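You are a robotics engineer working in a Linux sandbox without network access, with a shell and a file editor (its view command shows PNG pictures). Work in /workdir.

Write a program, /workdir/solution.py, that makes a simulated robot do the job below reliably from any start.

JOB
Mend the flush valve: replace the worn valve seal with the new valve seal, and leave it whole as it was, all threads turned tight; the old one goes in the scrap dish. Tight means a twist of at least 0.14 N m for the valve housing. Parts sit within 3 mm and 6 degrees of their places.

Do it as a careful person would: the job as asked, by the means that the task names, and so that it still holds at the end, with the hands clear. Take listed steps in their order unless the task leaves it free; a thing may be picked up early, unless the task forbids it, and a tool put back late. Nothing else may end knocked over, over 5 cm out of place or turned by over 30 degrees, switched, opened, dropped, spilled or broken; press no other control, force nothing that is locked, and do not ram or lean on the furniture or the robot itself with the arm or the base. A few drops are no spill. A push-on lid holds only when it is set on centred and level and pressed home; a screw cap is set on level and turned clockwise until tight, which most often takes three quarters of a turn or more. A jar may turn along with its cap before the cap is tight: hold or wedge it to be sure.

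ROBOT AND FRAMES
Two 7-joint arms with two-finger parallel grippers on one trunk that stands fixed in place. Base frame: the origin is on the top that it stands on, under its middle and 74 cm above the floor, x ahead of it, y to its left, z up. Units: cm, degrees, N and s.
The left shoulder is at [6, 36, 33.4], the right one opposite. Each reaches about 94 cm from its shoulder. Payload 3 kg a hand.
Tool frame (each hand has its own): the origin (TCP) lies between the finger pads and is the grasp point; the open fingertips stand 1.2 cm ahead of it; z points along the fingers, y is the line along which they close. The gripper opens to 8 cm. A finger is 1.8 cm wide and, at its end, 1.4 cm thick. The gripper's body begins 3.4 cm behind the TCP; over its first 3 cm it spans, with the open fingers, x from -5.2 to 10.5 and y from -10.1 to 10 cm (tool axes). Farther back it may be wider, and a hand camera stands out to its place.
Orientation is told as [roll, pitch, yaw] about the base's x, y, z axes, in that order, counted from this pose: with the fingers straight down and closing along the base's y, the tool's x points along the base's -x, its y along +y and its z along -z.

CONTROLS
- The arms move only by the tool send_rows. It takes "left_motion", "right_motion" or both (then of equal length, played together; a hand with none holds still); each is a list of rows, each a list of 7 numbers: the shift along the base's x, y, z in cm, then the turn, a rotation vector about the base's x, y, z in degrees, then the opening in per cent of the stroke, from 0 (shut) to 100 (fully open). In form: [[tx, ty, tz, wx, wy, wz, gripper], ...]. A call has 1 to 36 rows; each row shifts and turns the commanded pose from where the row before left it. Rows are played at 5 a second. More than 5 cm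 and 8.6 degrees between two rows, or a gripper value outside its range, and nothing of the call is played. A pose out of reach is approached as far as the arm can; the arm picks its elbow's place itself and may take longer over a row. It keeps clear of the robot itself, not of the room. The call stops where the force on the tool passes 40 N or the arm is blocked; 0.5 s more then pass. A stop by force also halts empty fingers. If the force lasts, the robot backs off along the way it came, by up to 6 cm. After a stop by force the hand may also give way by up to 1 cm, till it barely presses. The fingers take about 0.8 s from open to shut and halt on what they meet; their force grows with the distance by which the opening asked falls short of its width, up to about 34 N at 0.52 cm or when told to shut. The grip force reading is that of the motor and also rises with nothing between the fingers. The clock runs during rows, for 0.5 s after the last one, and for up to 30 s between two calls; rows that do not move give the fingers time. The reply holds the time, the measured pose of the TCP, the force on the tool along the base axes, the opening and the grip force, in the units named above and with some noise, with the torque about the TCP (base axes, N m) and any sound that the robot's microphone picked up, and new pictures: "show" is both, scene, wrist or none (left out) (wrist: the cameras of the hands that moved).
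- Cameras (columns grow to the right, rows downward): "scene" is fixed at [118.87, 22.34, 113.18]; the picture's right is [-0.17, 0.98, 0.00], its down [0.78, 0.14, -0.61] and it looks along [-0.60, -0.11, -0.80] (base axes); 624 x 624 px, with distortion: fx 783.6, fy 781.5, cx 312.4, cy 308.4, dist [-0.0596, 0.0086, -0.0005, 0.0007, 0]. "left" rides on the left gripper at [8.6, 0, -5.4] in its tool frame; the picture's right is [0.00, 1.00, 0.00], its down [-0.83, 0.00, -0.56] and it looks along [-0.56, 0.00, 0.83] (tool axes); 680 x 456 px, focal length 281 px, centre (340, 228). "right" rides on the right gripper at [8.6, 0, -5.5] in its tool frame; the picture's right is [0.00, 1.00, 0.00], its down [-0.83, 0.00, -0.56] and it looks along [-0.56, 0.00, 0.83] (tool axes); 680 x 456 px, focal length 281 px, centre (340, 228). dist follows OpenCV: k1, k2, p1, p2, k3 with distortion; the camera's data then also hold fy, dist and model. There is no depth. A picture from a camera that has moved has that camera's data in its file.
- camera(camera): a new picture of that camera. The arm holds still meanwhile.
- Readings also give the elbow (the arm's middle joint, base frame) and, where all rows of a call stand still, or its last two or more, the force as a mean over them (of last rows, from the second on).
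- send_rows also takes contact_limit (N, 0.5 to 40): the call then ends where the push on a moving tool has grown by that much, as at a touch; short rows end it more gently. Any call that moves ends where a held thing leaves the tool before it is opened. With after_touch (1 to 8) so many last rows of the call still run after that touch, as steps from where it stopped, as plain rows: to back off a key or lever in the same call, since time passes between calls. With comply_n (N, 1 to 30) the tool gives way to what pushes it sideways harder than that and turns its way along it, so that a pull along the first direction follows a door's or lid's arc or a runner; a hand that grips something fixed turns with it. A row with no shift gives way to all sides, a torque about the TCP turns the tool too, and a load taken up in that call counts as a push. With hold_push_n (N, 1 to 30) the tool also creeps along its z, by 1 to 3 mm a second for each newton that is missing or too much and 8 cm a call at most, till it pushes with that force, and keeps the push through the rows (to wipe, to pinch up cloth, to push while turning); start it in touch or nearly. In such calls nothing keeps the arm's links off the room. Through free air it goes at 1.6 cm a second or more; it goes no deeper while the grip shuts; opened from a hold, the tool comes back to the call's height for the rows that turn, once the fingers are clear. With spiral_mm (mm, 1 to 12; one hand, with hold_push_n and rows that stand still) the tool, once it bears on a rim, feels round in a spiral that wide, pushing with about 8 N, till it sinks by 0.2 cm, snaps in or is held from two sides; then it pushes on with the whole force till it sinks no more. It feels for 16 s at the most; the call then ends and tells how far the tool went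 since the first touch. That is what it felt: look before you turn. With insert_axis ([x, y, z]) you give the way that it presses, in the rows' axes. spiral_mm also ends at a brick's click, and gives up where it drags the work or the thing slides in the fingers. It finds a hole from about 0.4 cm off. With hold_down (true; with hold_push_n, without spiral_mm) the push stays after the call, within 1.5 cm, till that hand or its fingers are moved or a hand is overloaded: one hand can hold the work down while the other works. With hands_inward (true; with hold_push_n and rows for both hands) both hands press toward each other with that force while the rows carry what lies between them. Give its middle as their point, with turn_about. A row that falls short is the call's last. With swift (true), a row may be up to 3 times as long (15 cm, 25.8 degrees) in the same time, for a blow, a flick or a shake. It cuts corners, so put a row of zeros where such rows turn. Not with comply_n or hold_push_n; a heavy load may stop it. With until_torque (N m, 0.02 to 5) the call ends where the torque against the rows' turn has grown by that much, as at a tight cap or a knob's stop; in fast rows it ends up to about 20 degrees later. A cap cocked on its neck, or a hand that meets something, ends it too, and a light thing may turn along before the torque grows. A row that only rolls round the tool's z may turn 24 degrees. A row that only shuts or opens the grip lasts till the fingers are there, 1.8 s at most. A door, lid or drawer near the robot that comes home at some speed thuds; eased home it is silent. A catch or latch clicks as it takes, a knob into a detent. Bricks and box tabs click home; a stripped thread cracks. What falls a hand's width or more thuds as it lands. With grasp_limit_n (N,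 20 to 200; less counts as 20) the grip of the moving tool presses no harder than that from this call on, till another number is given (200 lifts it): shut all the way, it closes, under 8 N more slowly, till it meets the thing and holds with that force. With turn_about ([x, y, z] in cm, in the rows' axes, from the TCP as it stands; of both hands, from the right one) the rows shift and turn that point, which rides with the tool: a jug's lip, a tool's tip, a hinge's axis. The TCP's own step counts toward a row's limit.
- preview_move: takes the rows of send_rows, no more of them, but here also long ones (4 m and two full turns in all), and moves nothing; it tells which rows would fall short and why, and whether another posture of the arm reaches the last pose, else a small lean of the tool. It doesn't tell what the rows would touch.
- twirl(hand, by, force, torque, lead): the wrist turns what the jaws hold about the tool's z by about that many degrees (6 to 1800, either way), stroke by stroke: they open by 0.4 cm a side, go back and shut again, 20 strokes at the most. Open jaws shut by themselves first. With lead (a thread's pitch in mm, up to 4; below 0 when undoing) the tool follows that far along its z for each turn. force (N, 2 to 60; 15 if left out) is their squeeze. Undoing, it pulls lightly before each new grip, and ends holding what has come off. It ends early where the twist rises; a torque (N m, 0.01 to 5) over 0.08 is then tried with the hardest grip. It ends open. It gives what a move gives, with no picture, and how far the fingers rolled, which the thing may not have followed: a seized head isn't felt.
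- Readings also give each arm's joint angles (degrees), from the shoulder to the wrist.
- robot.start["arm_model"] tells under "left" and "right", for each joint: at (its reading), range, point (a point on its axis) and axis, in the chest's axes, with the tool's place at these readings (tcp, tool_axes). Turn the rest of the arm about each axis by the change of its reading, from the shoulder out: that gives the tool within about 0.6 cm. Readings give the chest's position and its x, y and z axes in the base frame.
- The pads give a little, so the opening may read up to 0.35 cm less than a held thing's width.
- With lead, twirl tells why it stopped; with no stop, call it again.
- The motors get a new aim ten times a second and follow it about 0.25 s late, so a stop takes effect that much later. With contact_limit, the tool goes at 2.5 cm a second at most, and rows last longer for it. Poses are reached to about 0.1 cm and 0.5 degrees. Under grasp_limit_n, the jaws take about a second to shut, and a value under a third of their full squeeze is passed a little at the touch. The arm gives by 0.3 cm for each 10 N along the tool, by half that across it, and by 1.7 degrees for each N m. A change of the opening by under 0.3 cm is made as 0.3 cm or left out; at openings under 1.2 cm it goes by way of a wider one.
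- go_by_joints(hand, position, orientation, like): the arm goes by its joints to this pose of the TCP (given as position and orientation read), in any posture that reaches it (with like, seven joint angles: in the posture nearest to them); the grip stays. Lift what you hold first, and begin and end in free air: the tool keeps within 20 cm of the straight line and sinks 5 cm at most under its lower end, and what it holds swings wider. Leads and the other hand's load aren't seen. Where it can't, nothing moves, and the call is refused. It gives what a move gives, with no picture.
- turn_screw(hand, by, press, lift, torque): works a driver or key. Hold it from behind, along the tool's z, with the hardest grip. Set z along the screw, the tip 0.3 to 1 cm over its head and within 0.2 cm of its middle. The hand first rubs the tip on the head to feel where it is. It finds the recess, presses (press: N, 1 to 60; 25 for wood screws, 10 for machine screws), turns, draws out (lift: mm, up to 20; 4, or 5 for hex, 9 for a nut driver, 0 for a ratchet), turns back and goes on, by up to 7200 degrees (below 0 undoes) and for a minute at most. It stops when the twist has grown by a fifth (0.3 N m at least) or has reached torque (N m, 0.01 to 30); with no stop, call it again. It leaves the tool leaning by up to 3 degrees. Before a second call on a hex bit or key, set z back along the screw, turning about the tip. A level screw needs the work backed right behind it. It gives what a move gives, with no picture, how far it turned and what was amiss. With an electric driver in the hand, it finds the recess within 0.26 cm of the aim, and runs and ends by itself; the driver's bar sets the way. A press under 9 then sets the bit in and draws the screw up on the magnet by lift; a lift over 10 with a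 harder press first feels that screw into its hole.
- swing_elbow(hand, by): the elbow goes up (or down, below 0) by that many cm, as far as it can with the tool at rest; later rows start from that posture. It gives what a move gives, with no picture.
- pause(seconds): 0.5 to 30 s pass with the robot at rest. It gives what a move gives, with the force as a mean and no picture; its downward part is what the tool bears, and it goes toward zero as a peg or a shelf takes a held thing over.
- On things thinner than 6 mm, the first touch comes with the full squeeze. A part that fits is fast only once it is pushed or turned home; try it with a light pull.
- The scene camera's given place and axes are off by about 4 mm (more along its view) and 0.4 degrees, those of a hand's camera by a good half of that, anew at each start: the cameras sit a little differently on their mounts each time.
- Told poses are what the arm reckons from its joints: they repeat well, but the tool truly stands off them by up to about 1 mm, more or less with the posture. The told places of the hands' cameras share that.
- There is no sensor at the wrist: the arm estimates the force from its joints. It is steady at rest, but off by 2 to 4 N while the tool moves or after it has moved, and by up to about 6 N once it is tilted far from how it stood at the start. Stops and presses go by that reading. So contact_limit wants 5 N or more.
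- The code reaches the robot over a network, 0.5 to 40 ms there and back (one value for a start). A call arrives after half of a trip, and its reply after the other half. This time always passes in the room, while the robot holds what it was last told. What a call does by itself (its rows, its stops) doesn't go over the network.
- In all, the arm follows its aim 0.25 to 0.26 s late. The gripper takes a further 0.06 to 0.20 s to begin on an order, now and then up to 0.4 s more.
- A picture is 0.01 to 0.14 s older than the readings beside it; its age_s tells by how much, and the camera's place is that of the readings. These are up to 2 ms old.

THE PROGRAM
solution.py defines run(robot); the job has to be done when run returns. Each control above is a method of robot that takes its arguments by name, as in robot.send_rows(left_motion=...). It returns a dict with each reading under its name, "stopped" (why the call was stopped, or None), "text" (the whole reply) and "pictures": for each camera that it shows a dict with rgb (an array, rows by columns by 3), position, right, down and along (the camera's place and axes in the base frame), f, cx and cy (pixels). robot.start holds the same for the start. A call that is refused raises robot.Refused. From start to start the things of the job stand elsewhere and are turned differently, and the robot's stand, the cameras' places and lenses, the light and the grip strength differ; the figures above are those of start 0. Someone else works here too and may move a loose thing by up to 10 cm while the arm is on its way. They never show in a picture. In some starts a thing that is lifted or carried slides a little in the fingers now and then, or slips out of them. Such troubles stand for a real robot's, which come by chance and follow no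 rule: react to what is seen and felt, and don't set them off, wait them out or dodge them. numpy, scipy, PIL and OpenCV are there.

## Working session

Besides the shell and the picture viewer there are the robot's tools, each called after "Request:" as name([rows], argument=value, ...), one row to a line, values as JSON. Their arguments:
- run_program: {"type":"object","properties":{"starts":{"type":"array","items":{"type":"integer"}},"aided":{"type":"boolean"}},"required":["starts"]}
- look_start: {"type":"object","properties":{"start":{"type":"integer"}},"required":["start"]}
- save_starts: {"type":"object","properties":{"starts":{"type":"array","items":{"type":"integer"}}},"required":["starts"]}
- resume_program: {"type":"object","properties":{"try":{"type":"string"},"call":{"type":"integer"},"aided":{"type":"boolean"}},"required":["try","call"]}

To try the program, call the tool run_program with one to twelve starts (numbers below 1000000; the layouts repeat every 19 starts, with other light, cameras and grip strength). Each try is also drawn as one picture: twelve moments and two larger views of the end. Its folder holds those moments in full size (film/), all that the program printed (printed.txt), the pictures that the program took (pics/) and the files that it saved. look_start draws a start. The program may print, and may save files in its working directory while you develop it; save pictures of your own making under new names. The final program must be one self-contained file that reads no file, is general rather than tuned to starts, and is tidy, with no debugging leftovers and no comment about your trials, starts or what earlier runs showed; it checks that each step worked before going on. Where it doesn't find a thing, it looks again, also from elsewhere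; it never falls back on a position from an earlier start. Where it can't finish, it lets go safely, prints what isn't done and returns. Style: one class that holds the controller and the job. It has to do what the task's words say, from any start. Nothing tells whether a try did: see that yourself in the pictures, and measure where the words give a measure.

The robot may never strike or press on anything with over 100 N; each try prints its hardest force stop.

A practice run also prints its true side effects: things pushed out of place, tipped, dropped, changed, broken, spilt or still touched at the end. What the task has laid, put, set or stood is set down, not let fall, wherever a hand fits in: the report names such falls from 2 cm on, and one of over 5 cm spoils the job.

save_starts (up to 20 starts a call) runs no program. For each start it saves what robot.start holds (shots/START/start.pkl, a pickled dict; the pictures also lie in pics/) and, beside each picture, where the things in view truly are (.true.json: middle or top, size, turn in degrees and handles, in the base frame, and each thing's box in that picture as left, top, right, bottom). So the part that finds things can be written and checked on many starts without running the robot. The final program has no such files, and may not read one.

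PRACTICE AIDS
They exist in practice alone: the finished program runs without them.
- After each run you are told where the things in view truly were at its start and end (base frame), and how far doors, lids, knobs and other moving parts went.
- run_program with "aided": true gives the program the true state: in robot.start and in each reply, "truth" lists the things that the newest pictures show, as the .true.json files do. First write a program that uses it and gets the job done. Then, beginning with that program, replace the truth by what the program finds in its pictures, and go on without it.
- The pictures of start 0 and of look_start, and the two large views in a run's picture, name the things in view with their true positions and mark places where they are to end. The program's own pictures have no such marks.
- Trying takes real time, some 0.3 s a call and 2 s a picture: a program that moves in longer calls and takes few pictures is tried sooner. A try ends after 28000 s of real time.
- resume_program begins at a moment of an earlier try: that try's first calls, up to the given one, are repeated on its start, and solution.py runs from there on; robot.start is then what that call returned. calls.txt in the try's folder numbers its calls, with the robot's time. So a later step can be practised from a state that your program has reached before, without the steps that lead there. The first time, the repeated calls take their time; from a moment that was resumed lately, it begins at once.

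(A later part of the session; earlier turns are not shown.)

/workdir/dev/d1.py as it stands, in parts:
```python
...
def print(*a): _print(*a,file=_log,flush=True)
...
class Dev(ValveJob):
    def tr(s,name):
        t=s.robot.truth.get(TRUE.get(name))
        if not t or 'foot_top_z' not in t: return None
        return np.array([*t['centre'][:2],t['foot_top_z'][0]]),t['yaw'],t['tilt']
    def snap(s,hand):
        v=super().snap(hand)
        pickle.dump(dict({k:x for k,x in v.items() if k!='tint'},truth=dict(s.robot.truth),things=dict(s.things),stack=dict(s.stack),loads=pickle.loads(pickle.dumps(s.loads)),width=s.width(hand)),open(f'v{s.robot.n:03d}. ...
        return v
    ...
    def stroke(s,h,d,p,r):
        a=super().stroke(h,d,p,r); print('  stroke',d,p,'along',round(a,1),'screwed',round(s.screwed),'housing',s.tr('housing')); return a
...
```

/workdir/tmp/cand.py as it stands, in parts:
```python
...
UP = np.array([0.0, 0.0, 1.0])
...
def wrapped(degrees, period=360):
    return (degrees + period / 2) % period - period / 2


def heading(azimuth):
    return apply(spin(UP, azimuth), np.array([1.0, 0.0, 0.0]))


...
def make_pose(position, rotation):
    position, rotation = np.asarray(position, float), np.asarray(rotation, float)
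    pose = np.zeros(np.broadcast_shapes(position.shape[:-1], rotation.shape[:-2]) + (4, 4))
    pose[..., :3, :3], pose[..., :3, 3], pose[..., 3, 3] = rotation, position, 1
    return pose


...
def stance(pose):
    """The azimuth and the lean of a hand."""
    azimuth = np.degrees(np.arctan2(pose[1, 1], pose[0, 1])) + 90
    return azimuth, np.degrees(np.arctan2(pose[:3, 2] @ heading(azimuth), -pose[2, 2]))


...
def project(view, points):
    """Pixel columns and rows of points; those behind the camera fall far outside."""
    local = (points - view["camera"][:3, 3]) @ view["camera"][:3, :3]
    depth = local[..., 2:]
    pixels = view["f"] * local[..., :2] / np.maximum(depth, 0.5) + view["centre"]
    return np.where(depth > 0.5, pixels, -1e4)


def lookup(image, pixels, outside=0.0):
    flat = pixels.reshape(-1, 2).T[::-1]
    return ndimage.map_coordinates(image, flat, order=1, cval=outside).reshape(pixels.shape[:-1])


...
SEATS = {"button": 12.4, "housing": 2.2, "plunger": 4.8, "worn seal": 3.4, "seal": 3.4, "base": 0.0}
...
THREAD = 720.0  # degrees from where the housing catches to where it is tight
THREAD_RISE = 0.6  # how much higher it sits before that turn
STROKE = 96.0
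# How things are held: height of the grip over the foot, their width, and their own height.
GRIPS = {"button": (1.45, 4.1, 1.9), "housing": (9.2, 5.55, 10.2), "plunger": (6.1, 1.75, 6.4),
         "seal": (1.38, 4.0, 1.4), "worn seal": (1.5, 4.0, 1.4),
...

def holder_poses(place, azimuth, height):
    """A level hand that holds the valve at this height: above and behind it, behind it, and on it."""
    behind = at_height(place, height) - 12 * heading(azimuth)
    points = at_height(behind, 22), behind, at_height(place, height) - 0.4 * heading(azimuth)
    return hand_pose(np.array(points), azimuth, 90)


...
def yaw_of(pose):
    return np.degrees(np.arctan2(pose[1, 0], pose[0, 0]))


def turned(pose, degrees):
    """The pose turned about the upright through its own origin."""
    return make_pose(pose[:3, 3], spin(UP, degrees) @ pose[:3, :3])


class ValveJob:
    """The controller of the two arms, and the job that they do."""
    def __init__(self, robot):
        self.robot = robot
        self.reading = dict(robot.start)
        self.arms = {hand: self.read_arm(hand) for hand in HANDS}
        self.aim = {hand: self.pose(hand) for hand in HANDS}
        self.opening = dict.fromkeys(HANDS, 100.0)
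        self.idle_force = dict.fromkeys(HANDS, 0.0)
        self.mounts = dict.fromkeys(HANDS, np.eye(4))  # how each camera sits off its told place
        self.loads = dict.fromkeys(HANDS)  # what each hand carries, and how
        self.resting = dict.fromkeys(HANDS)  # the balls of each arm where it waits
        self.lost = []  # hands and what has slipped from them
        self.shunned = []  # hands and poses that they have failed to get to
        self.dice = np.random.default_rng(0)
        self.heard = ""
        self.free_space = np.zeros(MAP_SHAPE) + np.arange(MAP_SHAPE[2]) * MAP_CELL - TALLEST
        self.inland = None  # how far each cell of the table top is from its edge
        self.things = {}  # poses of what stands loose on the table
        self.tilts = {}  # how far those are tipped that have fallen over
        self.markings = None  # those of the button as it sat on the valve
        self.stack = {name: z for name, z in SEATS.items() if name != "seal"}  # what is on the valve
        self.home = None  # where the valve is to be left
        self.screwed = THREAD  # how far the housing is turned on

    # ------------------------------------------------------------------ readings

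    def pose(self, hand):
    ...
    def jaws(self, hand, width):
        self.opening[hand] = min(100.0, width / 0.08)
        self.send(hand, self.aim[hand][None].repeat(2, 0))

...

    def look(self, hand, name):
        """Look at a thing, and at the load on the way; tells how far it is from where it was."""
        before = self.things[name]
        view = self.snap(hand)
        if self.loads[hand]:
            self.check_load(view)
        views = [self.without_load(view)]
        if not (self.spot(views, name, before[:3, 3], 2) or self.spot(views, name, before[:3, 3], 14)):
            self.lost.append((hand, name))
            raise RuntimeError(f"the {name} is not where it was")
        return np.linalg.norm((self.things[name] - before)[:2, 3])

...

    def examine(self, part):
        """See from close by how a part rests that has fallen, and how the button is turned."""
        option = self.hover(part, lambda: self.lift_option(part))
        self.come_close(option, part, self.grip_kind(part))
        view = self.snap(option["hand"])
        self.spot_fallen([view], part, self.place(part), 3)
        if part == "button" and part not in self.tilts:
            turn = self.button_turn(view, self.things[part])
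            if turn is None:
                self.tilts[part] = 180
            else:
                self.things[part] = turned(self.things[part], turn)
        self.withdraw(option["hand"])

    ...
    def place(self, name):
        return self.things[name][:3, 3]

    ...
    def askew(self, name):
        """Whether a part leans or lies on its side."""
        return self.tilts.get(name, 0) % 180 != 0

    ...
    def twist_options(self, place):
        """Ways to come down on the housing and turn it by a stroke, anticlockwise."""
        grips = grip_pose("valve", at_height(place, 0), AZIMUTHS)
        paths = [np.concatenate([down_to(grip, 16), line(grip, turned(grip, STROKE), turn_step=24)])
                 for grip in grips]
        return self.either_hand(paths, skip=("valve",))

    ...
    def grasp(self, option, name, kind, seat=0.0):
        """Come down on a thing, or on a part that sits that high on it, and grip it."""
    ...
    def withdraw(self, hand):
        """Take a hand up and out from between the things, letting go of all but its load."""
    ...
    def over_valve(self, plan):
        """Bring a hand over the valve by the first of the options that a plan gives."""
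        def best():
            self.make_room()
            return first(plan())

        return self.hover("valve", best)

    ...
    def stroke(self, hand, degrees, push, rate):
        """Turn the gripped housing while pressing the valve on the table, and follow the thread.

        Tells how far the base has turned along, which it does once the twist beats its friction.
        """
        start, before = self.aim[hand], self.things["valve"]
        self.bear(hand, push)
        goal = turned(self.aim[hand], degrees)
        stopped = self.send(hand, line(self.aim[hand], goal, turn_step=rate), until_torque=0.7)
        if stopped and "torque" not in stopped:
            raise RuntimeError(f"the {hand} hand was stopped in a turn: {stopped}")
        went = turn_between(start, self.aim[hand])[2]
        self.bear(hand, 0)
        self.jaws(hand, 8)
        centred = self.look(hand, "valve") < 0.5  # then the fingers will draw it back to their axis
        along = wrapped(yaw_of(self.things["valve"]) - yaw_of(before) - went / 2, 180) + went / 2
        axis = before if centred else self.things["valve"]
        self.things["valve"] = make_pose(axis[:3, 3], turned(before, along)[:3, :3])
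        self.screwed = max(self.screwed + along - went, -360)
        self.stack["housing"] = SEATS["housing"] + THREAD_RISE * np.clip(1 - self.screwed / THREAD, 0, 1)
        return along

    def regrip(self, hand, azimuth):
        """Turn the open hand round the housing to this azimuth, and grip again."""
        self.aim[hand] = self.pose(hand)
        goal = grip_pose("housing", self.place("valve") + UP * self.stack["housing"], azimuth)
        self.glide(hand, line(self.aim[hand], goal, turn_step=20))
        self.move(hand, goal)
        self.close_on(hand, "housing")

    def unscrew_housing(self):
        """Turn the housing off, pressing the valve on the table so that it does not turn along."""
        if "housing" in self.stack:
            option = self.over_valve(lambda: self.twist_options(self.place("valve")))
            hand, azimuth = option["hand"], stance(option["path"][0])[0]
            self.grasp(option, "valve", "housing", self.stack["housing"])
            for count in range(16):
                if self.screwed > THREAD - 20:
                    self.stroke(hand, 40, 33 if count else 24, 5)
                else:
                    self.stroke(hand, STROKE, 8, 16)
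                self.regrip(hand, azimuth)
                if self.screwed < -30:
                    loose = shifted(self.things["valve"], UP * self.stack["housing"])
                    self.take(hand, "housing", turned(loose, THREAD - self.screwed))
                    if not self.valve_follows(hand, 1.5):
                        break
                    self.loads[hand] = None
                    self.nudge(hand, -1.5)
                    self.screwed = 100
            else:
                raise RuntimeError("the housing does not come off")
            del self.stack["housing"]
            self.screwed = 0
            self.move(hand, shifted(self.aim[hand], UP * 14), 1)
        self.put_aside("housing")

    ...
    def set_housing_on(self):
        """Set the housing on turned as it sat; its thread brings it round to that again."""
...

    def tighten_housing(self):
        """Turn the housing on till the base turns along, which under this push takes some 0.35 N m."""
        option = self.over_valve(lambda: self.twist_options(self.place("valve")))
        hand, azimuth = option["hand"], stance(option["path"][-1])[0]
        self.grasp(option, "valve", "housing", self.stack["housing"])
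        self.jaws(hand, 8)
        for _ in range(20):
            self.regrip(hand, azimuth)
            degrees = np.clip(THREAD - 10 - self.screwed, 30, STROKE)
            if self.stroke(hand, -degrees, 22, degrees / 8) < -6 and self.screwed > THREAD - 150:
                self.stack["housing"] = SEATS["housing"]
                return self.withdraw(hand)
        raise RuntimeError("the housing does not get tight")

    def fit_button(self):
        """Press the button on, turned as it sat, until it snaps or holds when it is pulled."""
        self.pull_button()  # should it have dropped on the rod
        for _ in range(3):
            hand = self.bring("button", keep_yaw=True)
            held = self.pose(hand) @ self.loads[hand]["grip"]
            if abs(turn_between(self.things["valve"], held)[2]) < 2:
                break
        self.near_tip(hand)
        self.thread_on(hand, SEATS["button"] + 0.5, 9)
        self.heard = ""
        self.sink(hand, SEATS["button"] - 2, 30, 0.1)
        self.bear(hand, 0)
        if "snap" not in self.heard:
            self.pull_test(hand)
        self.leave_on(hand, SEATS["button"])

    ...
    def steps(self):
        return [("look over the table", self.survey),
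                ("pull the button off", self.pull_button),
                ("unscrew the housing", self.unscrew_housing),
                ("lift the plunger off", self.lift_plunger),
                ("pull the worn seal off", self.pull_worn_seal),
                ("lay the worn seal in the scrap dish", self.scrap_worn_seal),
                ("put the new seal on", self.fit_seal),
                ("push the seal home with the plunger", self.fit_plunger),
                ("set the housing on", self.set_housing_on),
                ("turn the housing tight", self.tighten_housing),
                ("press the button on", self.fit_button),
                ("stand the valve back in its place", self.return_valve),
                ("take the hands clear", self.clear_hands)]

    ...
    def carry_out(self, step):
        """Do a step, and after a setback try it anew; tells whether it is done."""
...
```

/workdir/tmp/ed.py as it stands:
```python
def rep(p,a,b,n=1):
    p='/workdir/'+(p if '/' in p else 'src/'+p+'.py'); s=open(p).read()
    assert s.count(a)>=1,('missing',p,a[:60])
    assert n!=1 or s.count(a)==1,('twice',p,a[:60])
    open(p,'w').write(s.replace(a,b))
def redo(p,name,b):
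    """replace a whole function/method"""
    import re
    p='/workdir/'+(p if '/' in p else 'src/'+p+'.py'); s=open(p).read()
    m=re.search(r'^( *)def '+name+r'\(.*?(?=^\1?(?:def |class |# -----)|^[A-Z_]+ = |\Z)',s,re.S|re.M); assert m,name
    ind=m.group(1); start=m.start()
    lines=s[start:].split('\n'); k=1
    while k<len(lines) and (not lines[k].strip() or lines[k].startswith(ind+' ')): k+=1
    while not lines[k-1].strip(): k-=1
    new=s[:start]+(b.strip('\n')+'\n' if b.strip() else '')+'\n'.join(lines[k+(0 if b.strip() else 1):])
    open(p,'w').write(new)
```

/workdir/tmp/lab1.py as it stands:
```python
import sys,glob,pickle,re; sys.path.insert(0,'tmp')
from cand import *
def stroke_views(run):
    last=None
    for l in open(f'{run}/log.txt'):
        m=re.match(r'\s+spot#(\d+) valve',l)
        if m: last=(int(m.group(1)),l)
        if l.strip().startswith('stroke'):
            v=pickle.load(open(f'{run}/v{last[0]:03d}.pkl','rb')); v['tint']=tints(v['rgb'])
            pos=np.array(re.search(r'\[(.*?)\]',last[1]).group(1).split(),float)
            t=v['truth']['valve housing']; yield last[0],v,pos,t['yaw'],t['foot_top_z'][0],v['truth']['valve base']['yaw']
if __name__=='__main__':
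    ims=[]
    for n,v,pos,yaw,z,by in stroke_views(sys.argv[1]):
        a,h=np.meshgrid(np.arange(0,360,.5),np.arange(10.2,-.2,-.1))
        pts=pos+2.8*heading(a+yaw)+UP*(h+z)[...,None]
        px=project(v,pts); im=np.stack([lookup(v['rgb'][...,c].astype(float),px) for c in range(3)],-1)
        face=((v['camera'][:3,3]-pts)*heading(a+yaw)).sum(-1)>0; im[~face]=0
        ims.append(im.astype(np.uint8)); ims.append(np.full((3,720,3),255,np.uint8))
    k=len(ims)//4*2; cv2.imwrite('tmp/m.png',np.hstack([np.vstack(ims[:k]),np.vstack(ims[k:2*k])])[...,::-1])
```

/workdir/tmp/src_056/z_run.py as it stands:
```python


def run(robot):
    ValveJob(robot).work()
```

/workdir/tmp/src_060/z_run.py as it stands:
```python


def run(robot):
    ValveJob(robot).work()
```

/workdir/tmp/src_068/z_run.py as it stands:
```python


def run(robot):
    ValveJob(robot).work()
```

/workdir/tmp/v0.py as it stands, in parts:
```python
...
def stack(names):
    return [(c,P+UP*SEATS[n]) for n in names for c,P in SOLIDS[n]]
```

View /workdir/tmp/m.png

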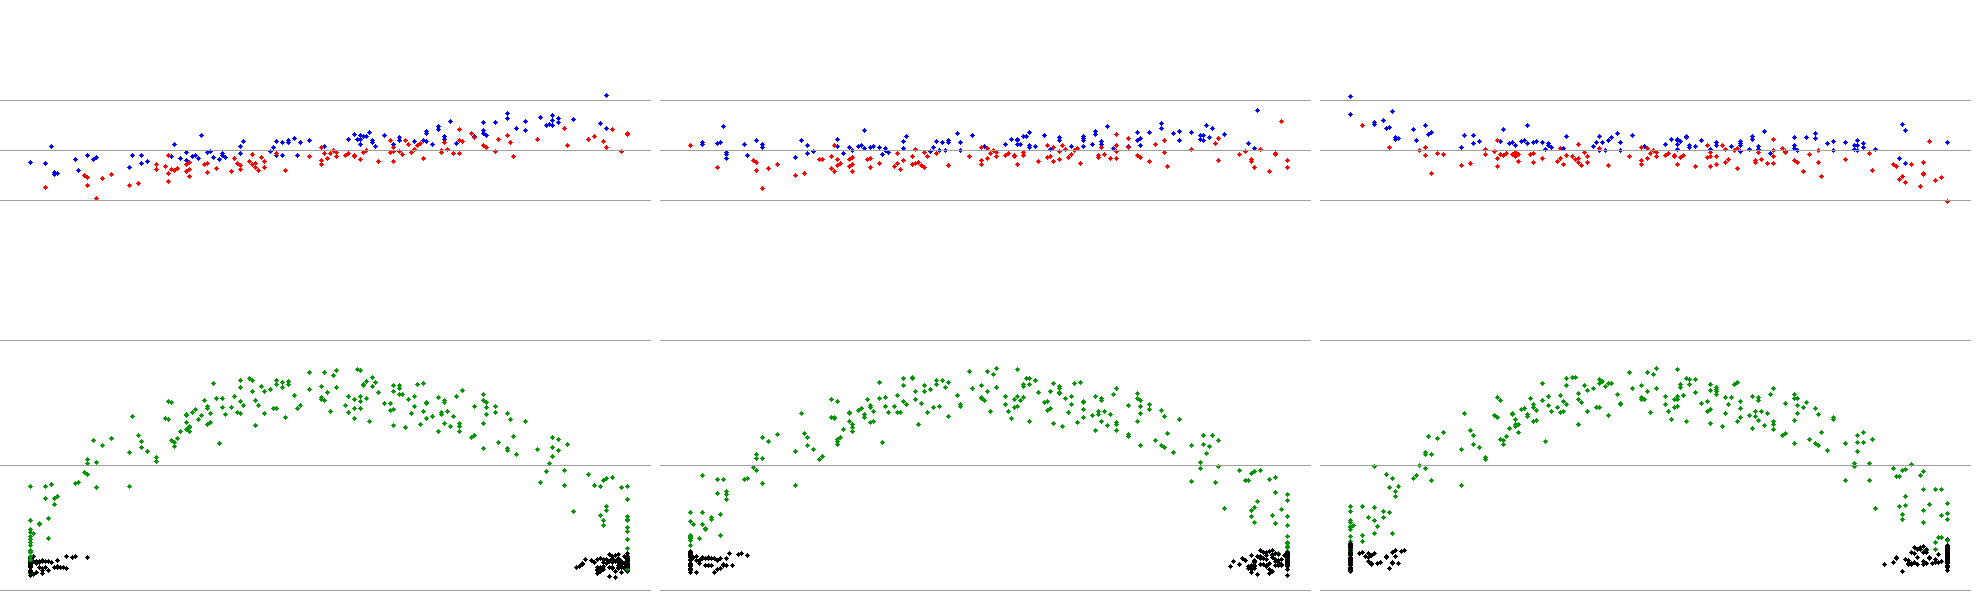

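```bash
cd /workdir && python - <<'E'
import sys; sys.path.insert(0,'tmp')
from ed import *
rep('a_xmodels','''def holder_poses(''','''def label_azimuth(view, foot):
    """Which way the label of a standing housing faces, if one of its ends is towards the camera."""
    towards = view["camera"][:3, 3] - foot
    azimuths = np.degrees(np.arctan2(towards[1], towards[0])) + np.arange(-56, 56, 0.5)
    wall = foot + 2.87 * heading(azimuths) + UP * np.linspace(2.5, 4.8, 12)[:, None, None]
    warmth = lookup(view["tint"][..., :2].sum(2), project(view, wall)).mean(0)
    steps = ndimage.gaussian_filter1d(warmth, 4, order=1)
    end = np.abs(steps).argmax()
    return azimuths[end] + np.sign(steps[end]) * LABEL_SPAN / 2 if abs(steps[end]) > 0.04 else None


def holder_poses(''')
rep('a_xmodels','''STROKE = 96.0
''','''STROKE = 96.0
LABEL_SPAN = 101.0  # degrees round the housing; its middle faces a long side of the plate
''')
rep('b_init','''        self.screwed = THREAD  # how far the housing is turned on
''','''        self.screwed = THREAD  # how far the housing is turned on
        self.label_side = None  # which way its label faced, counted from the valve's yaw
        self.skew = 0.0  # how far from that the label will be once the housing is tight
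''')
rep('e_see','''    def look(self, hand, name):
        """Look at a thing, and at the load on the way; tells how far it is from where it was."""
        before = self.things[name]
        view = self.snap(hand)
''','''    def look(self, hand, name, view=None):
        """Look at a thing, and at the load on the way; tells how far it is from where it was."""
        before = self.things[name]
        view = view or self.snap(hand)
''')
rep('e_see','''    def examine(self, part):''','''    def read_label(self, view):
        """See by its label, if that shows, how the housing will be turned once it is tight."""
        azimuth = label_azimuth(view, self.place("valve") + UP * self.stack["housing"])
        if azimuth is not None:
            tight = wrapped(azimuth - yaw_of(self.things["valve"]) + self.screwed - THREAD)
            self.label_side = self.label_side or np.copysign(90, tight)
            self.skew = wrapped(tight - self.label_side)

    def examine(self, part):''')
rep('h_job','''        centred = self.look(hand, "valve") < 0.5  # then''','''        view = self.snap(hand)
        centred = self.look(hand, "valve", view) < 0.5  # then''')
rep('h_job','''np.clip(1 - self.screwed / THREAD, 0, 1)
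        return along''','''np.clip(1 - self.screwed / THREAD, 0, 1)
        self.read_label(view)
        return along''')
rep('h_job','''            del self.stack["housing"]
            self.screwed = 0
''','''            del self.stack["housing"]
            self.screwed = self.skew = 0
''')
rep('h_job','''    def tighten_housing(self):''','''    def restart_thread(self, hand, azimuth):
        """Turn the housing back past where its thread caught, to where it should have been set on."""
        goal = -(-self.skew % 360)
        for _ in range(14):
            if self.screwed > goal + 1:
                self.regrip(hand, azimuth)
                self.stroke(hand, min(self.screwed - goal, STROKE), 8, 12)
        self.screwed, self.skew = self.screwed - goal, 0

    def tighten_housing(self):''')
rep('h_job','''        for _ in range(20):
            self.regrip(hand, azimuth)
            degrees''','''        for count in range(32):
            if abs(self.skew) > 3.5 and count < 14 and self.screwed < THREAD - 60:
                self.restart_thread(hand, azimuth - STROKE)
            self.regrip(hand, azimuth)
            degrees''')
E
cat > dev/p8.py <<'E'
def main(j):
    j.label_side=None; j.skew=0
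    rl=j.read_label
    def read(view):
        if j.label_side is None:
            rl(view)
            if j.label_side is not None: j.label_side+=37; j.skew=wrapped(j.skew-37)
        else: rl(view)
        print('  skew',j.skew,j.label_side)
    j.read_label=read
    print(j.carry_out(j.tighten_housing)); j.robot.camera(camera='scene'); print('END',j.tr('housing'),j.tr('valve'))
E
tmp/build.sh dev/d1.py dev/p8.py; grep -n "STEP" runs/058_start108/log.txt runs/058_start111/log.txt; cat tmp/build.sh
```

```text
2101 solution.py
runs/058_start108/log.txt:1:STEP 0 look over the table call 0 t 0.0
runs/058_start108/log.txt:16:STEP 1 pull the button off call 26 t 37.1
runs/058_start108/log.txt:51:STEP 2 unscrew the housing call 64 t 108.3
runs/058_start108/log.txt:153:STEP 3 lift the plunger off call 159 t 238.0
runs/058_start108/log.txt:194:STEP 4 pull the worn seal off call 194 t 306.7
runs/058_start108/log.txt:251:STEP 5 lay the worn seal in the scrap dish call 245 t 402.1
runs/058_start108/log.txt:263:STEP 6 put the new seal on call 257 t 417.8
runs/058_start108/log.txt:347:STEP 7 push the seal home with the plunger call 341 t 526.4
runs/058_start108/log.txt:447:STEP 8 set the housing on call 424 t 656.2
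runs/058_start108/log.txt:472:STEP 9 turn the housing tight call 450 t 693.1
runs/058_start108/log.txt:571:STEP 10 press the button on call 540 t 827.1
runs/058_start108/log.txt:600:STEP 11 stand the valve back in its place call 571 t 876.2
runs/058_start108/log.txt:601:STEP 12 take the hands clear call 571 t 876.2
runs/058_start111/log.txt:1:STEP 0 look over the table call 0 t 0.0
runs/058_start111/log.txt:16:STEP 1 pull the button off call 26 t 37.9
runs/058_start111/log.txt:50:STEP 2 unscrew the housing call 63 t 105.7
runs/058_start111/log.txt:158:STEP 3 lift the plunger off call 164 t 243.9
runs/058_start111/log.txt:178:STEP 4 pull the worn seal off call 185 t 274.3
runs/058_start111/log.txt:218:STEP 5 lay the worn seal in the scrap dish call 227 t 360.7
runs/058_start111/log.txt:230:STEP 6 put the new seal on call 239 t 377.4
runs/058_start111/log.txt:285:STEP 7 push the seal home with the plunger call 295 t 452.0
runs/058_start111/log.txt:313:STEP 8 set the housing on call 324 t 491.2
runs/058_start111/log.txt:339:STEP 9 turn the housing tight call 352 t 537.0
runs/058_start111/log.txt:448:STEP 10 press the button on call 452 t 677.7
runs/058_start111/log.txt:475:STEP 11 stand the valve back in its place call 480 t 715.8
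runs/058_start111/log.txt:476:STEP 12 take the hands clear call 480 t 715.8
#!/bin/bash
cd /workdir; cat src/[a-y]_*.py ${@:-src/z_run.py} > solution.py; python -m py_compile solution.py && wc -l solution.py
```

Request:
resume_program(try="058_start111", call=352, aided=true)

```text
start 111: the program ran to its end; ended at 1082 s after 396 calls; force stops 0; side effects: none; picture: runs/070_start111/film.png
truly, at the start (base frame, cm): valve base middle [49.8, -15.3, 6.9], turned 46.0 degrees; new valve seal middle [39.6, -35.1, 1.1], turned 62.0 degrees; valve housing middle [49.8, -15.3, 7.3], turned 46.0 degrees; flush button middle [49.8, -15.3, 13.4], turned 46.0 degrees; scrap dish top [46.8, 24.8, 0.4], turned -105.0 degrees; scrap dish middle [46.8, 24.8, 1.1], turned 75.0 degrees; spares tray middle [39.6, -35.1, 0.6], turned 62.0 degrees
truly, at the end (base frame, cm): valve base middle [50.1, -15.6, 6.9], turned 43.0 degrees; valve housing middle [50.1, -15.6, 7.3], turned 60.0 degrees; flush button middle [63.0, -0.3, 1.0], turned 60.0 degrees; worn valve seal middle [47.4, 25.2, 1.1], turned 24.0 degrees; scrap dish top [47.1, 24.7, 0.4], turned -105.0 degrees; spares tray middle [39.6, -35.1, 0.6], turned 62.0 degrees; valve leaflet middle [22.7, 5.3, 13.3], turned 97.0 degrees; yellow t-shirt middle [24.1, -59.9, 4.2], its own corners (two of the hem, then the upper outer ends) [[24.1, -67.3, 0.5], [22.7, -60.0, 0.5], [33.4, -54.6, 0.5], [15.6, -64.9, 0.5]], the middle of its top edge [25.0, -52.0, 1.1], 19% lying open; small washing basket middle [24.0, -60.0, 4.3], turned 0.0 degrees; scrap dish middle [47.1, 24.7, 1.1], turned 75.0 degrees
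```

```bash
cd /workdir; cp tmp/final_068.py solution.py; grep -n "stroke\|skew\|END\|Setback\|True\|False" runs/070_start111/log.txt | grep -v "^[0-9]*:   \." | cut -c1-150
```

```text
22:  skew 0 None
23:  stroke -96.0 22 along -0.1 screwed 96 housing (array([ 50. , -15.7,   2.7]), -34.0, 0)
34:  skew -38.896763878417175 -53.0
35:  stroke -96.0 22 along 0.1 screwed 192 housing (array([ 50.2, -15.5,   2.7]), -131.0, 0)
46:  skew -36.15973342874349 -53.0
47:  stroke 96.0 8 along -0.2 screwed 96 housing (array([ 50. , -15.6,   2.7]), -35.0, 0)
57:  skew -36.15973342874349 -53.0
58:  stroke 96.0 8 along 1.4 screwed 1 housing (array([ 50.2, -15.7,   2.8]), 61.0, 0)
68:  skew -37.80771298460843 -53.0
69:  stroke 40.2255868857323 8 along 0.1 screwed -39 housing (array([ 50.1, -15.6,   2.8]), 101.0, 0)
80:  skew 0 -53.0
81:  stroke -96.0 22 along 0.3 screwed 96 housing (array([ 50.1, -15.7,   2.7]), 5.0, 0)
92:  skew 0 -53.0
93:  stroke -96.0 22 along -0.0 screwed 192 housing (array([ 50.1, -15.7,   2.7]), -91.0, 0)
104:  skew 0.01928611143046055 -53.0
105:  stroke -96.0 22 along 0.1 screwed 289 housing (array([ 50.1, -15.6,   2.6]), 174.0, 0)
116:  skew -3.175027387586624 -53.0
117:  stroke -96.0 22 along 0.4 screwed 385 housing (array([ 50.2, -15.7,   2.5]), 77.0, 0)
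128:  skew -3.175027387586624 -53.0
129:  stroke -96.0 22 along 0.6 screwed 482 housing (array([ 50.1, -15.6,   2.4]), -18.0, 0)
140:  skew -5.629308342656259 -53.0
141:  stroke -96.0 22 along 0.5 screwed 578 housing (array([ 50.2, -15.7,   2.3]), -114.0, 0)
151:  skew -5.629308342656259 -53.0
152:  stroke 96.0 8 along 0.7 screwed 483 housing (array([ 50. , -15.9,   2.4]), -18.0, 0)
161:  skew -5.629308342656259 -53.0
162:  stroke 96.0 8 along 5.3 screwed 392 housing (array([ 50.4, -15.9,   2.5]), 78.0, 0)
172:  skew 1.3043203775308712 -53.0
173:  stroke 96.0 8 along -0.1 screwed 296 housing (array([ 50.1, -15.7,   2.6]), 173.0, 0)
183:  skew -0.8157868458410462 -53.0
184:  stroke 96.0 8 along 0.6 screwed 201 housing (array([ 50.2, -15.6,   2.7]), -92.0, 0)
193:  skew -0.8157868458410462 -53.0
194:  stroke 96.0 8 along 0.3 screwed 105 housing (array([ 50. , -15.6,   2.7]), 5.0, 0)
203:  skew -0.8157868458410462 -53.0
204:  stroke 96.0 8 along 0.4 screwed 9 housing (array([ 50.1, -15.6,   2.8]), 101.0, 0)
213:  skew 0.38704166659147177 -53.0
214:  stroke 14.848596072930661 8 along 0.2 screwed -5 housing (array([ 50.1, -15.6,   2.8]), 116.0, 0)
225:  skew 0 -53.0
226:  stroke -96.0 22 along -1.5 screwed 95 housing (array([ 50.1, -15.6,   2.7]), 19.0, 0)
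237:  skew 0 -53.0
238:  stroke -96.0 22 along 0.2 screwed 191 housing (array([ 50.1, -15.6,   2.7]), -76.0, 0)
248:  skew 3.2229109904058646 -53.0
249:  stroke -96.0 22 along 0.1 screwed 287 housing (array([ 50.2, -15.6,   2.6]), -172.0, 0)
260:  skew 6.051979224388219 -53.0
261:  stroke -96.0 22 along 0.8 screwed 384 housing (array([ 50.1, -15.6,   2.5]), 92.0, 0)
270:  skew 3.620223269183782 -53.0
271:  stroke 96.0 8 along 0.4 screwed 288 housing (array([ 50.2, -15.6,   2.6]), -173.0, 0)
280:  skew 5.5917331373881325 -53.0
281:  stroke 96.0 8 along 0.5 screwed 193 housing (array([ 50. , -15.6,   2.7]), -76.0, 0)
291:  skew 5.5917331373881325 -53.0
292:  stroke 96.0 8 along 1.1 screwed 98 housing (array([ 50.2, -15.7,   2.7]), 20.0, 0)
302:  skew 5.5917331373881325 -53.0
303:  stroke 96.0 8 along 0.6 screwed 2 housing (array([ 50.1, -15.7,   2.8]), 116.0, 0)
312:  skew 4.994069075875132 -53.0
313:  stroke 96.0 8 along -2.6 screwed -96 housing (array([ 50.1, -15.3,   2.7]), -146.0, 5)
322:  skew -1.4109805594588352 -53.0
323:  stroke 96.0 8 along -1.8 screwed -194 housing (array([ 50. , -15.5,   2.8]), -59.0, 0)
333:  skew -1.4109805594588352 -53.0
334:  stroke 96.0 8 along 0.8 screwed -289 housing (array([ 49.9, -15.7,   2.8]), 37.0, 0)
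343:  skew -1.4109805594588352 -53.0
344:  stroke 64.9294342761998 8 along 1.7 screwed -352 housing (array([ 50.2, -15.8,   2.8]), 103.0, 0)
354:  skew -2.3975797367097584 -53.0
355:  stroke 1.6539180786422776 8 along -0.3 screwed -354 housing (array([ 50.1, -15.8,   2.8]), 105.0, 0)
366:  skew 0 -53.0
367:  stroke -96.0 22 along 1.3 screwed 97 housing (array([ 50.1, -15.7,   2.7]), 12.0, 0)
380:  skew 0 -53.0
381:  stroke -96.0 22 along 1.2 screwed 194 housing (array([ 50.1, -15.6,   2.7]), -84.0, 0)
392:  skew -4.879195809075554 -53.0
393:  stroke -96.0 22 along -0.0 screwed 290 housing (array([ 50.2, -15.6,   2.6]), -180.0, 0)
404:  skew -3.3752970191974896 -53.0
405:  stroke -96.0 22 along 0.2 screwed 386 housing (array([ 50.2, -15.5,   2.5]), 84.0, 0)
416:  skew -3.3752970191974896 -53.0
417:  stroke -96.0 22 along -0.2 screwed 482 housing (array([ 50.1, -15.6,   2.4]), -13.0, 0)
428:  skew -3.3752970191974896 -53.0
429:  stroke -96.0 22 along 0.3 screwed 579 housing (array([ 50.1, -15.7,   2.3]), -108.0, 0)
439:  skew -3.3752970191974896 -53.0
440:  stroke -96.0 22 along 0.1 screwed 675 housing (array([ 50.1, -15.7,   2.3]), 156.0, 0)
451:  skew -2.533038055523093 -53.0
452:  stroke -35.29898097798332 22 along 0.0 screwed 710 housing (array([ 50.1, -15.6,   2.2]), 120.0, 0)
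463:  skew -2.533038055523093 -53.0
464:  stroke -30.0 22 along -3.4 screwed 737 housing (array([ 50.1, -15.6,   2.2]), 90.0, 0)
475:  skew -2.533038055523093 -53.0
476:  stroke -30.0 22 along -30.4 screwed 736 housing (array([ 50.1, -15.6,   2.2]), 60.0, 0)
478:True
479:END (array([ 50.1, -15.6,   2.2]), 60.0, 0) (array([ 50.1, -15.6,   0. ]), 43.0, 0)
```

```bash
cd /workdir && python - <<'E'
import sys,re; sys.path.insert(0,'tmp')
from ed import *
rep('b_init','''        self.skew = 0.0  # how far from that the label will be once the housing is tight
''','''        self.skews = []  # sightings of how far from that it will be once the housing is tight
        self.refits = 0  # how often the housing has been taken off again to set that right
''')
rep('e_see','''    def read_label(self, view):
        """See by its label, if that shows, how the housing will be turned once it is tight."""
        azimuth = label_azimuth(view, self.place("valve") + UP * self.stack["housing"])
''','''    def read_label(self, view, axis):
        """See by its label, if that shows, how the housing will be turned once it is tight."""
        azimuth = label_azimuth(view, axis + UP * self.stack["housing"])
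''')
rep('e_see','''            self.skew = wrapped(tight - self.label_side)
''','''            self.skews.append(tight - self.label_side)

    def skew(self):
        """The mean of those sightings."""
        return np.angle(np.exp(1j * np.radians(self.skews)).sum(), deg=True)
''')
rep('h_job','''        axis = before if centred else self.things["valve"]
        self.things["valve"] = make_pose(axis[:3, 3], turned(before, along)[:3, :3])
''','''        axis = self.place("valve")
        self.things["valve"] = make_pose(before[:3, 3] if centred else axis, turned(before, along)[:3, :3])
''')
rep('h_job','self.read_label(view)\n','self.read_label(view, axis)\n')
rep('h_job','turned(loose, THREAD - self.screwed))','turned(loose, THREAD - self.screwed + self.skew()))')
rep('h_job','''            self.screwed = self.skew = 0
''','''            self.screwed, self.skews = 0, []
''')
s=open('src/h_job.py').read()
a=s.index('    def restart_thread'); b=s.index('    def fit_button')
s=s[:a]+'''    def tighten_housing(self):
        """Turn the housing on till the base turns along, which under this push takes some 0.35 N m.

        Tells whether it is tight; it is left loose if its label shows that it was set on askew.
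        """
        option = self.over_valve(lambda: self.twist_options(self.place("valve")))
        hand, azimuth = option["hand"], stance(option["path"][-1])[0]
        self.grasp(option, "valve", "housing", self.stack["housing"])
        self.jaws(hand, 8)
        for _ in range(20):
            self.regrip(hand, azimuth)
            degrees = np.clip(THREAD - 10 - self.screwed, 30, STROKE)
            if self.stroke(hand, -degrees, 22, degrees / 8) < -6 and self.screwed > THREAD - 150:
                self.stack["housing"] = SEATS["housing"]
                self.withdraw(hand)
                return True
            if abs(self.skew()) > 4.5 and self.refits < 2:
                self.withdraw(hand)
                return False
        raise RuntimeError("the housing does not get tight")

    def fit_housing(self):
        self.set_housing_on()
        while not self.tighten_housing():
            self.refits += 1
            self.unscrew_housing()
            self.set_housing_on()

'''+s[b:]
s=s.replace('''                ("set the housing on", self.set_housing_on),
                ("turn the housing tight", self.tighten_housing),
''','''                ("screw the housing on tight", self.fit_housing),
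''')
open('src/h_job.py','w').write(s)
E
tmp/build.sh && cp solution.py tmp/cand.py; diff tmp/final_068.py solution.py; awk 'length>120' solution.py; cat tmp/sims.sh
```

```text
2024 solution.py
221c221,224
<         view[colour] = 1 / (1 + (((np.maximum(view["tint"], -1.3) - middle) / spread) ** 2).sum(2) ** 2)
---
>         off = (np.maximum(view["tint"], -1.3) - middle) / spread
>         if colour == "wood":  # in bright light its red is cut off, and reads too low
>             off[(view["rgb"][..., 0] > 248) & (off[..., 0] < 0), 0] = 0
>         view[colour] = 1 / (1 + (off ** 2).sum(2) ** 2)
378a382
> LABEL_SPAN = 101.0  # degrees round the housing; its middle faces a long side of the plate
417a422,432
> def label_azimuth(view, foot):
>     """Which way the label of a standing housing faces, if one of its ends is towards the camera."""
>     towards = view["camera"][:3, 3] - foot
>     azimuths = np.degrees(np.arctan2(towards[1], towards[0])) + np.arange(-56, 56, 0.5)
>     wall = foot + 2.87 * heading(azimuths) + UP * np.linspace(2.5, 4.8, 12)[:, None, None]
>     warmth = lookup(view["tint"][..., :2].sum(2), project(view, wall)).mean(0)
>     steps = ndimage.gaussian_filter1d(warmth, 4, order=1)
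>     end = np.abs(steps).argmax()
>     return azimuths[end] + np.sign(steps[end]) * LABEL_SPAN / 2 if abs(steps[end]) > 0.04 else None
> 
> 
463a479,481
>         self.label_side = None  # which way its label faced, counted from the valve's yaw
>         self.skews = []  # sightings of how far from that it will be once the housing is tight
>         self.refits = 0  # how often the housing has been taken off again to set that right
975c993
<     def look(self, hand, name):
---
>     def look(self, hand, name, view=None):
978c996
<         view = self.snap(hand)
---
>         view = view or self.snap(hand)
1010a1029,1040
>     def read_label(self, view, axis):
>         """See by its label, if that shows, how the housing will be turned once it is tight."""
>         azimuth = label_azimuth(view, axis + UP * self.stack["housing"])
>         if azimuth is not None:
>             tight = wrapped(azimuth - yaw_of(self.things["valve"]) + self.screwed - THREAD)
>             self.label_side = self.label_side or np.copysign(90, tight)
>             self.skews.append(tight - self.label_side)
> 
>     def skew(self):
>         """The mean of those sightings."""
>         return np.angle(np.exp(1j * np.radians(self.skews)).sum(), deg=True)
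> 
1558c1588,1589
<         centred = self.look(hand, "valve") < 0.5  # then the fingers will draw it back to their axis
---
>         view = self.snap(hand)
>         centred = self.look(hand, "valve", view) < 0.5  # then the fingers will draw it back to their axis
1560,1561c1591,1592
<         axis = before if centred else self.things["valve"]
<         self.things["valve"] = make_pose(axis[:3, 3], turned(before, along)[:3, :3])
---
>         axis = self.place("valve")
>         self.things["valve"] = make_pose(before[:3, 3] if centred else axis, turned(before, along)[:3, :3])
1563a1595
>         self.read_label(view, axis)
1588c1620
<                     self.take(hand, "housing", turned(loose, THREAD - self.screwed))
---
>                     self.take(hand, "housing", turned(loose, THREAD - self.screwed + self.skew()))
1597c1629
<             self.screwed = 0
---
>             self.screwed, self.skews = 0, []
1831c1863,1866
<         """Turn the housing on till the base turns along, which under this push takes some 0.35 N m."""
---
>         """Turn the housing on till the base turns along, which under this push takes some 0.35 N m.
> 
>         Tells whether it is tight; it is left loose if its label shows that it was set on askew.
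>         """
1841c1876,1880
<                 return self.withdraw(hand)
---
>                 self.withdraw(hand)
>                 return True
>             if abs(self.skew()) > 4.5 and self.refits < 2:
>                 self.withdraw(hand)
>                 return False
1843a1883,1889
>     def fit_housing(self):
>         self.set_housing_on()
>         while not self.tighten_housing():
>             self.refits += 1
>             self.unscrew_housing()
>             self.set_housing_on()
> 
1884,1885c1930
<                 ("set the housing on", self.set_housing_on),
<                 ("turn the housing tight", self.tighten_housing),
---
>                 ("screw the housing on tight", self.fit_housing),
#!/bin/bash
cd /workdir; export OMP_NUM_THREADS=1 OPENBLAS_NUM_THREADS=1
(python3 tmp/sim.py ${1:-0 1 2 3 4 5 6 7 8} > tmp/s1.txt 2>&1 &  python3 tmp/sim.py ${2:-9 10 11 12 13 14 15 16 17 18} > tmp/s2.txt 2>&1; wait); cat tmp/s1.txt tmp/s2.txt | grep -v "posture  .*\] $" | uniq | cut -c1-160 | awk '/^   down/{printf "%s;", $0; next} {print}' | sed 's/  */ /g; s/ lean 0//g; s/down //g'
```

Request:
save_starts(starts=[0])

```text
shots/0: start.pkl, pics/000_scene.true.json, pics/000_right.true.json, pics/000_left.true.json
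```

```bash
cd /workdir && cat > tmp/lab3.py <<'E'
import sys,glob,os; sys.path.insert(0,'tmp')
from cand import *
from lab1 import stroke_views
np.set_printoptions(precision=1,suppress=True,linewidth=200)
allv=[]
for f in sorted(glob.glob('runs/0[3-7]*/log.txt')):
    run=os.path.dirname(f); e=[]
    if run[5:8]<'032': continue
    for n,v,pos,yaw,z,by in stroke_views(run):
        a=label_azimuth(v,pos+UP*z)
        if a is not None: e.append(wrapped(a-yaw-270))
    if e: print(run[5:],np.array(e)); allv+=e
allv=np.array(allv); print(len(allv),allv.mean(),allv.std(),np.abs(allv).max())
j=ValveJob.__new__(ValveJob); j.skews=[]; print(j.skew()); j.skews=[179,-179,-182]; print(j.skew())
E
time python tmp/lab3.py; python -m pyflakes solution.py 2>/dev/null
```

```text
032_start1 [ 0.2  0.3  0.1  0.6 -0.1 -0.   0.1  0.8 -0.9  0.7]
032_start14 [0.2 0.5 0.5 0.4 0.  0.8]
032_start15 [-0.1  0.5  0.9  0.6  0.3 -0.2  0.2  1.8]
032_start2 [ 1.3  0.5  1.1 -0.1]
032_start7 [-1.2  0.3 -0.2  0.6 -1.3]
033_start21 [-0.6 -0.5 -0.4 -0.4 -0.4  0.1]
033_start22 [1.4 1.  0.9 0.5 0.9 0.1 0.8 0.7]
033_start24 [-0.1  0.2 -0.  -0. ]
033_start27 [ 0.6 -0.2 -1.  -0.1 -0.3 -0.6  0.7 -0.1  0.5 -0.3]
033_start28 [-0.8 -0.4  0.1  0.4  0.2 -0.  -0.3]
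033_start30 [1.6 1.1 1.1]
033_start31 [-0.1 -0.7 -0.2 -0.6 -0.4 -0.3 -1.1 -0.8]
033_start37 [-1.1 -0.1  0. ]
038_start24 [-0.3  0.8  0.9  0.7 -0.1  0.1  1.3  0.3 -0.4]
038_start37 [-1.8 -0.  -0.4 -0.2  0.3 -0.3]
038_start38 [-0.6 -0.  -0.4  1.  -1.5  0.6  1.8 -0.8  1.2]
038_start39 [-0.3 -1.3 -0.5 -0.9  0.1  0.5 -0.2 -0.1 -0.3]
038_start41 [ 0.9  0.3 -0.3  0.8  0.1  0.4  1.1 -0.2  0.1  1.1]
038_start44 [-0.7 -1.2 -0.1 -0.1  0.2  1.2 -0.5 -0.1]
038_start45 [ 0.5 -0.3  0.8  0.2  0.8 -0.1 -0.5 -1.2  0.8  1. ]
038_start48 [ 0.8 -0.6 -0.9 -0.1 -0.3 -0.6  0.2 -0.9 -0.2 -0.2 -0.2]
038_start51 [-0.8 -0.2  0.1]
038_start54 [ 0.2 -1.6  0.3 -1.1 -0.6 -2.8 -0.9]
038_start55 [-0.3  1.2  1.   0.  -0.5 -0.6  0.4 -1.2 -0.4]
049_start62 [ 0.5  0.1 -0.9 -0.1  0.1  1.3 -0.3  0.8 -0.1 -0.2]
049_start65 [ 0.7  0.2 -0.2  0.3 -0.3 -0.1  0.4  0.   0.7 -1.4]
049_start75 [-0.4 -0.8 -1.1  0.6  0.5  0.1 -0.2  0.5]
051_start79 [ 2.4  1.4  1.   0.6  0.8 -0.1  0.6  0.5  0.7  2. ]
058_start108 [-2.2 -0.1 -0.6 -0.5 -0.4  0.6 -0.2  0.7]
058_start110 [ 1.1 -0.9 -0.5 -0.3  0.6]
058_start111 [ 0.8 -0.4  0.9 -0.1 -0.3  0.4 -0.1  0.2]
070_start111 [-0.3 -0.3  0.8 -1.2  0.2 -0.9  0.3  0.  -0.6 -0.7 -0.   0.8 -0.7 -3.   0.9  0.8 -0.8  0.6  1.8]
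251 0.04339041131195594 0.7631990287786898 3.015144108811569
0.0
179.33329571956085
real	0m12.163s
user	0m8.833s
sys	0m0.282s
```

```bash
cd /workdir && tmp/build.sh && cp solution.py tmp/final_071.py && rm -rf tmp/src_071 && cp -r src tmp/src_071 && rm -f log.txt && tail -4 solution.py && grep -n "open(\|pickle\|truth" solution.py
```

```text
2024 solution.py


def run(robot):
    ValveJob(robot).work()
```

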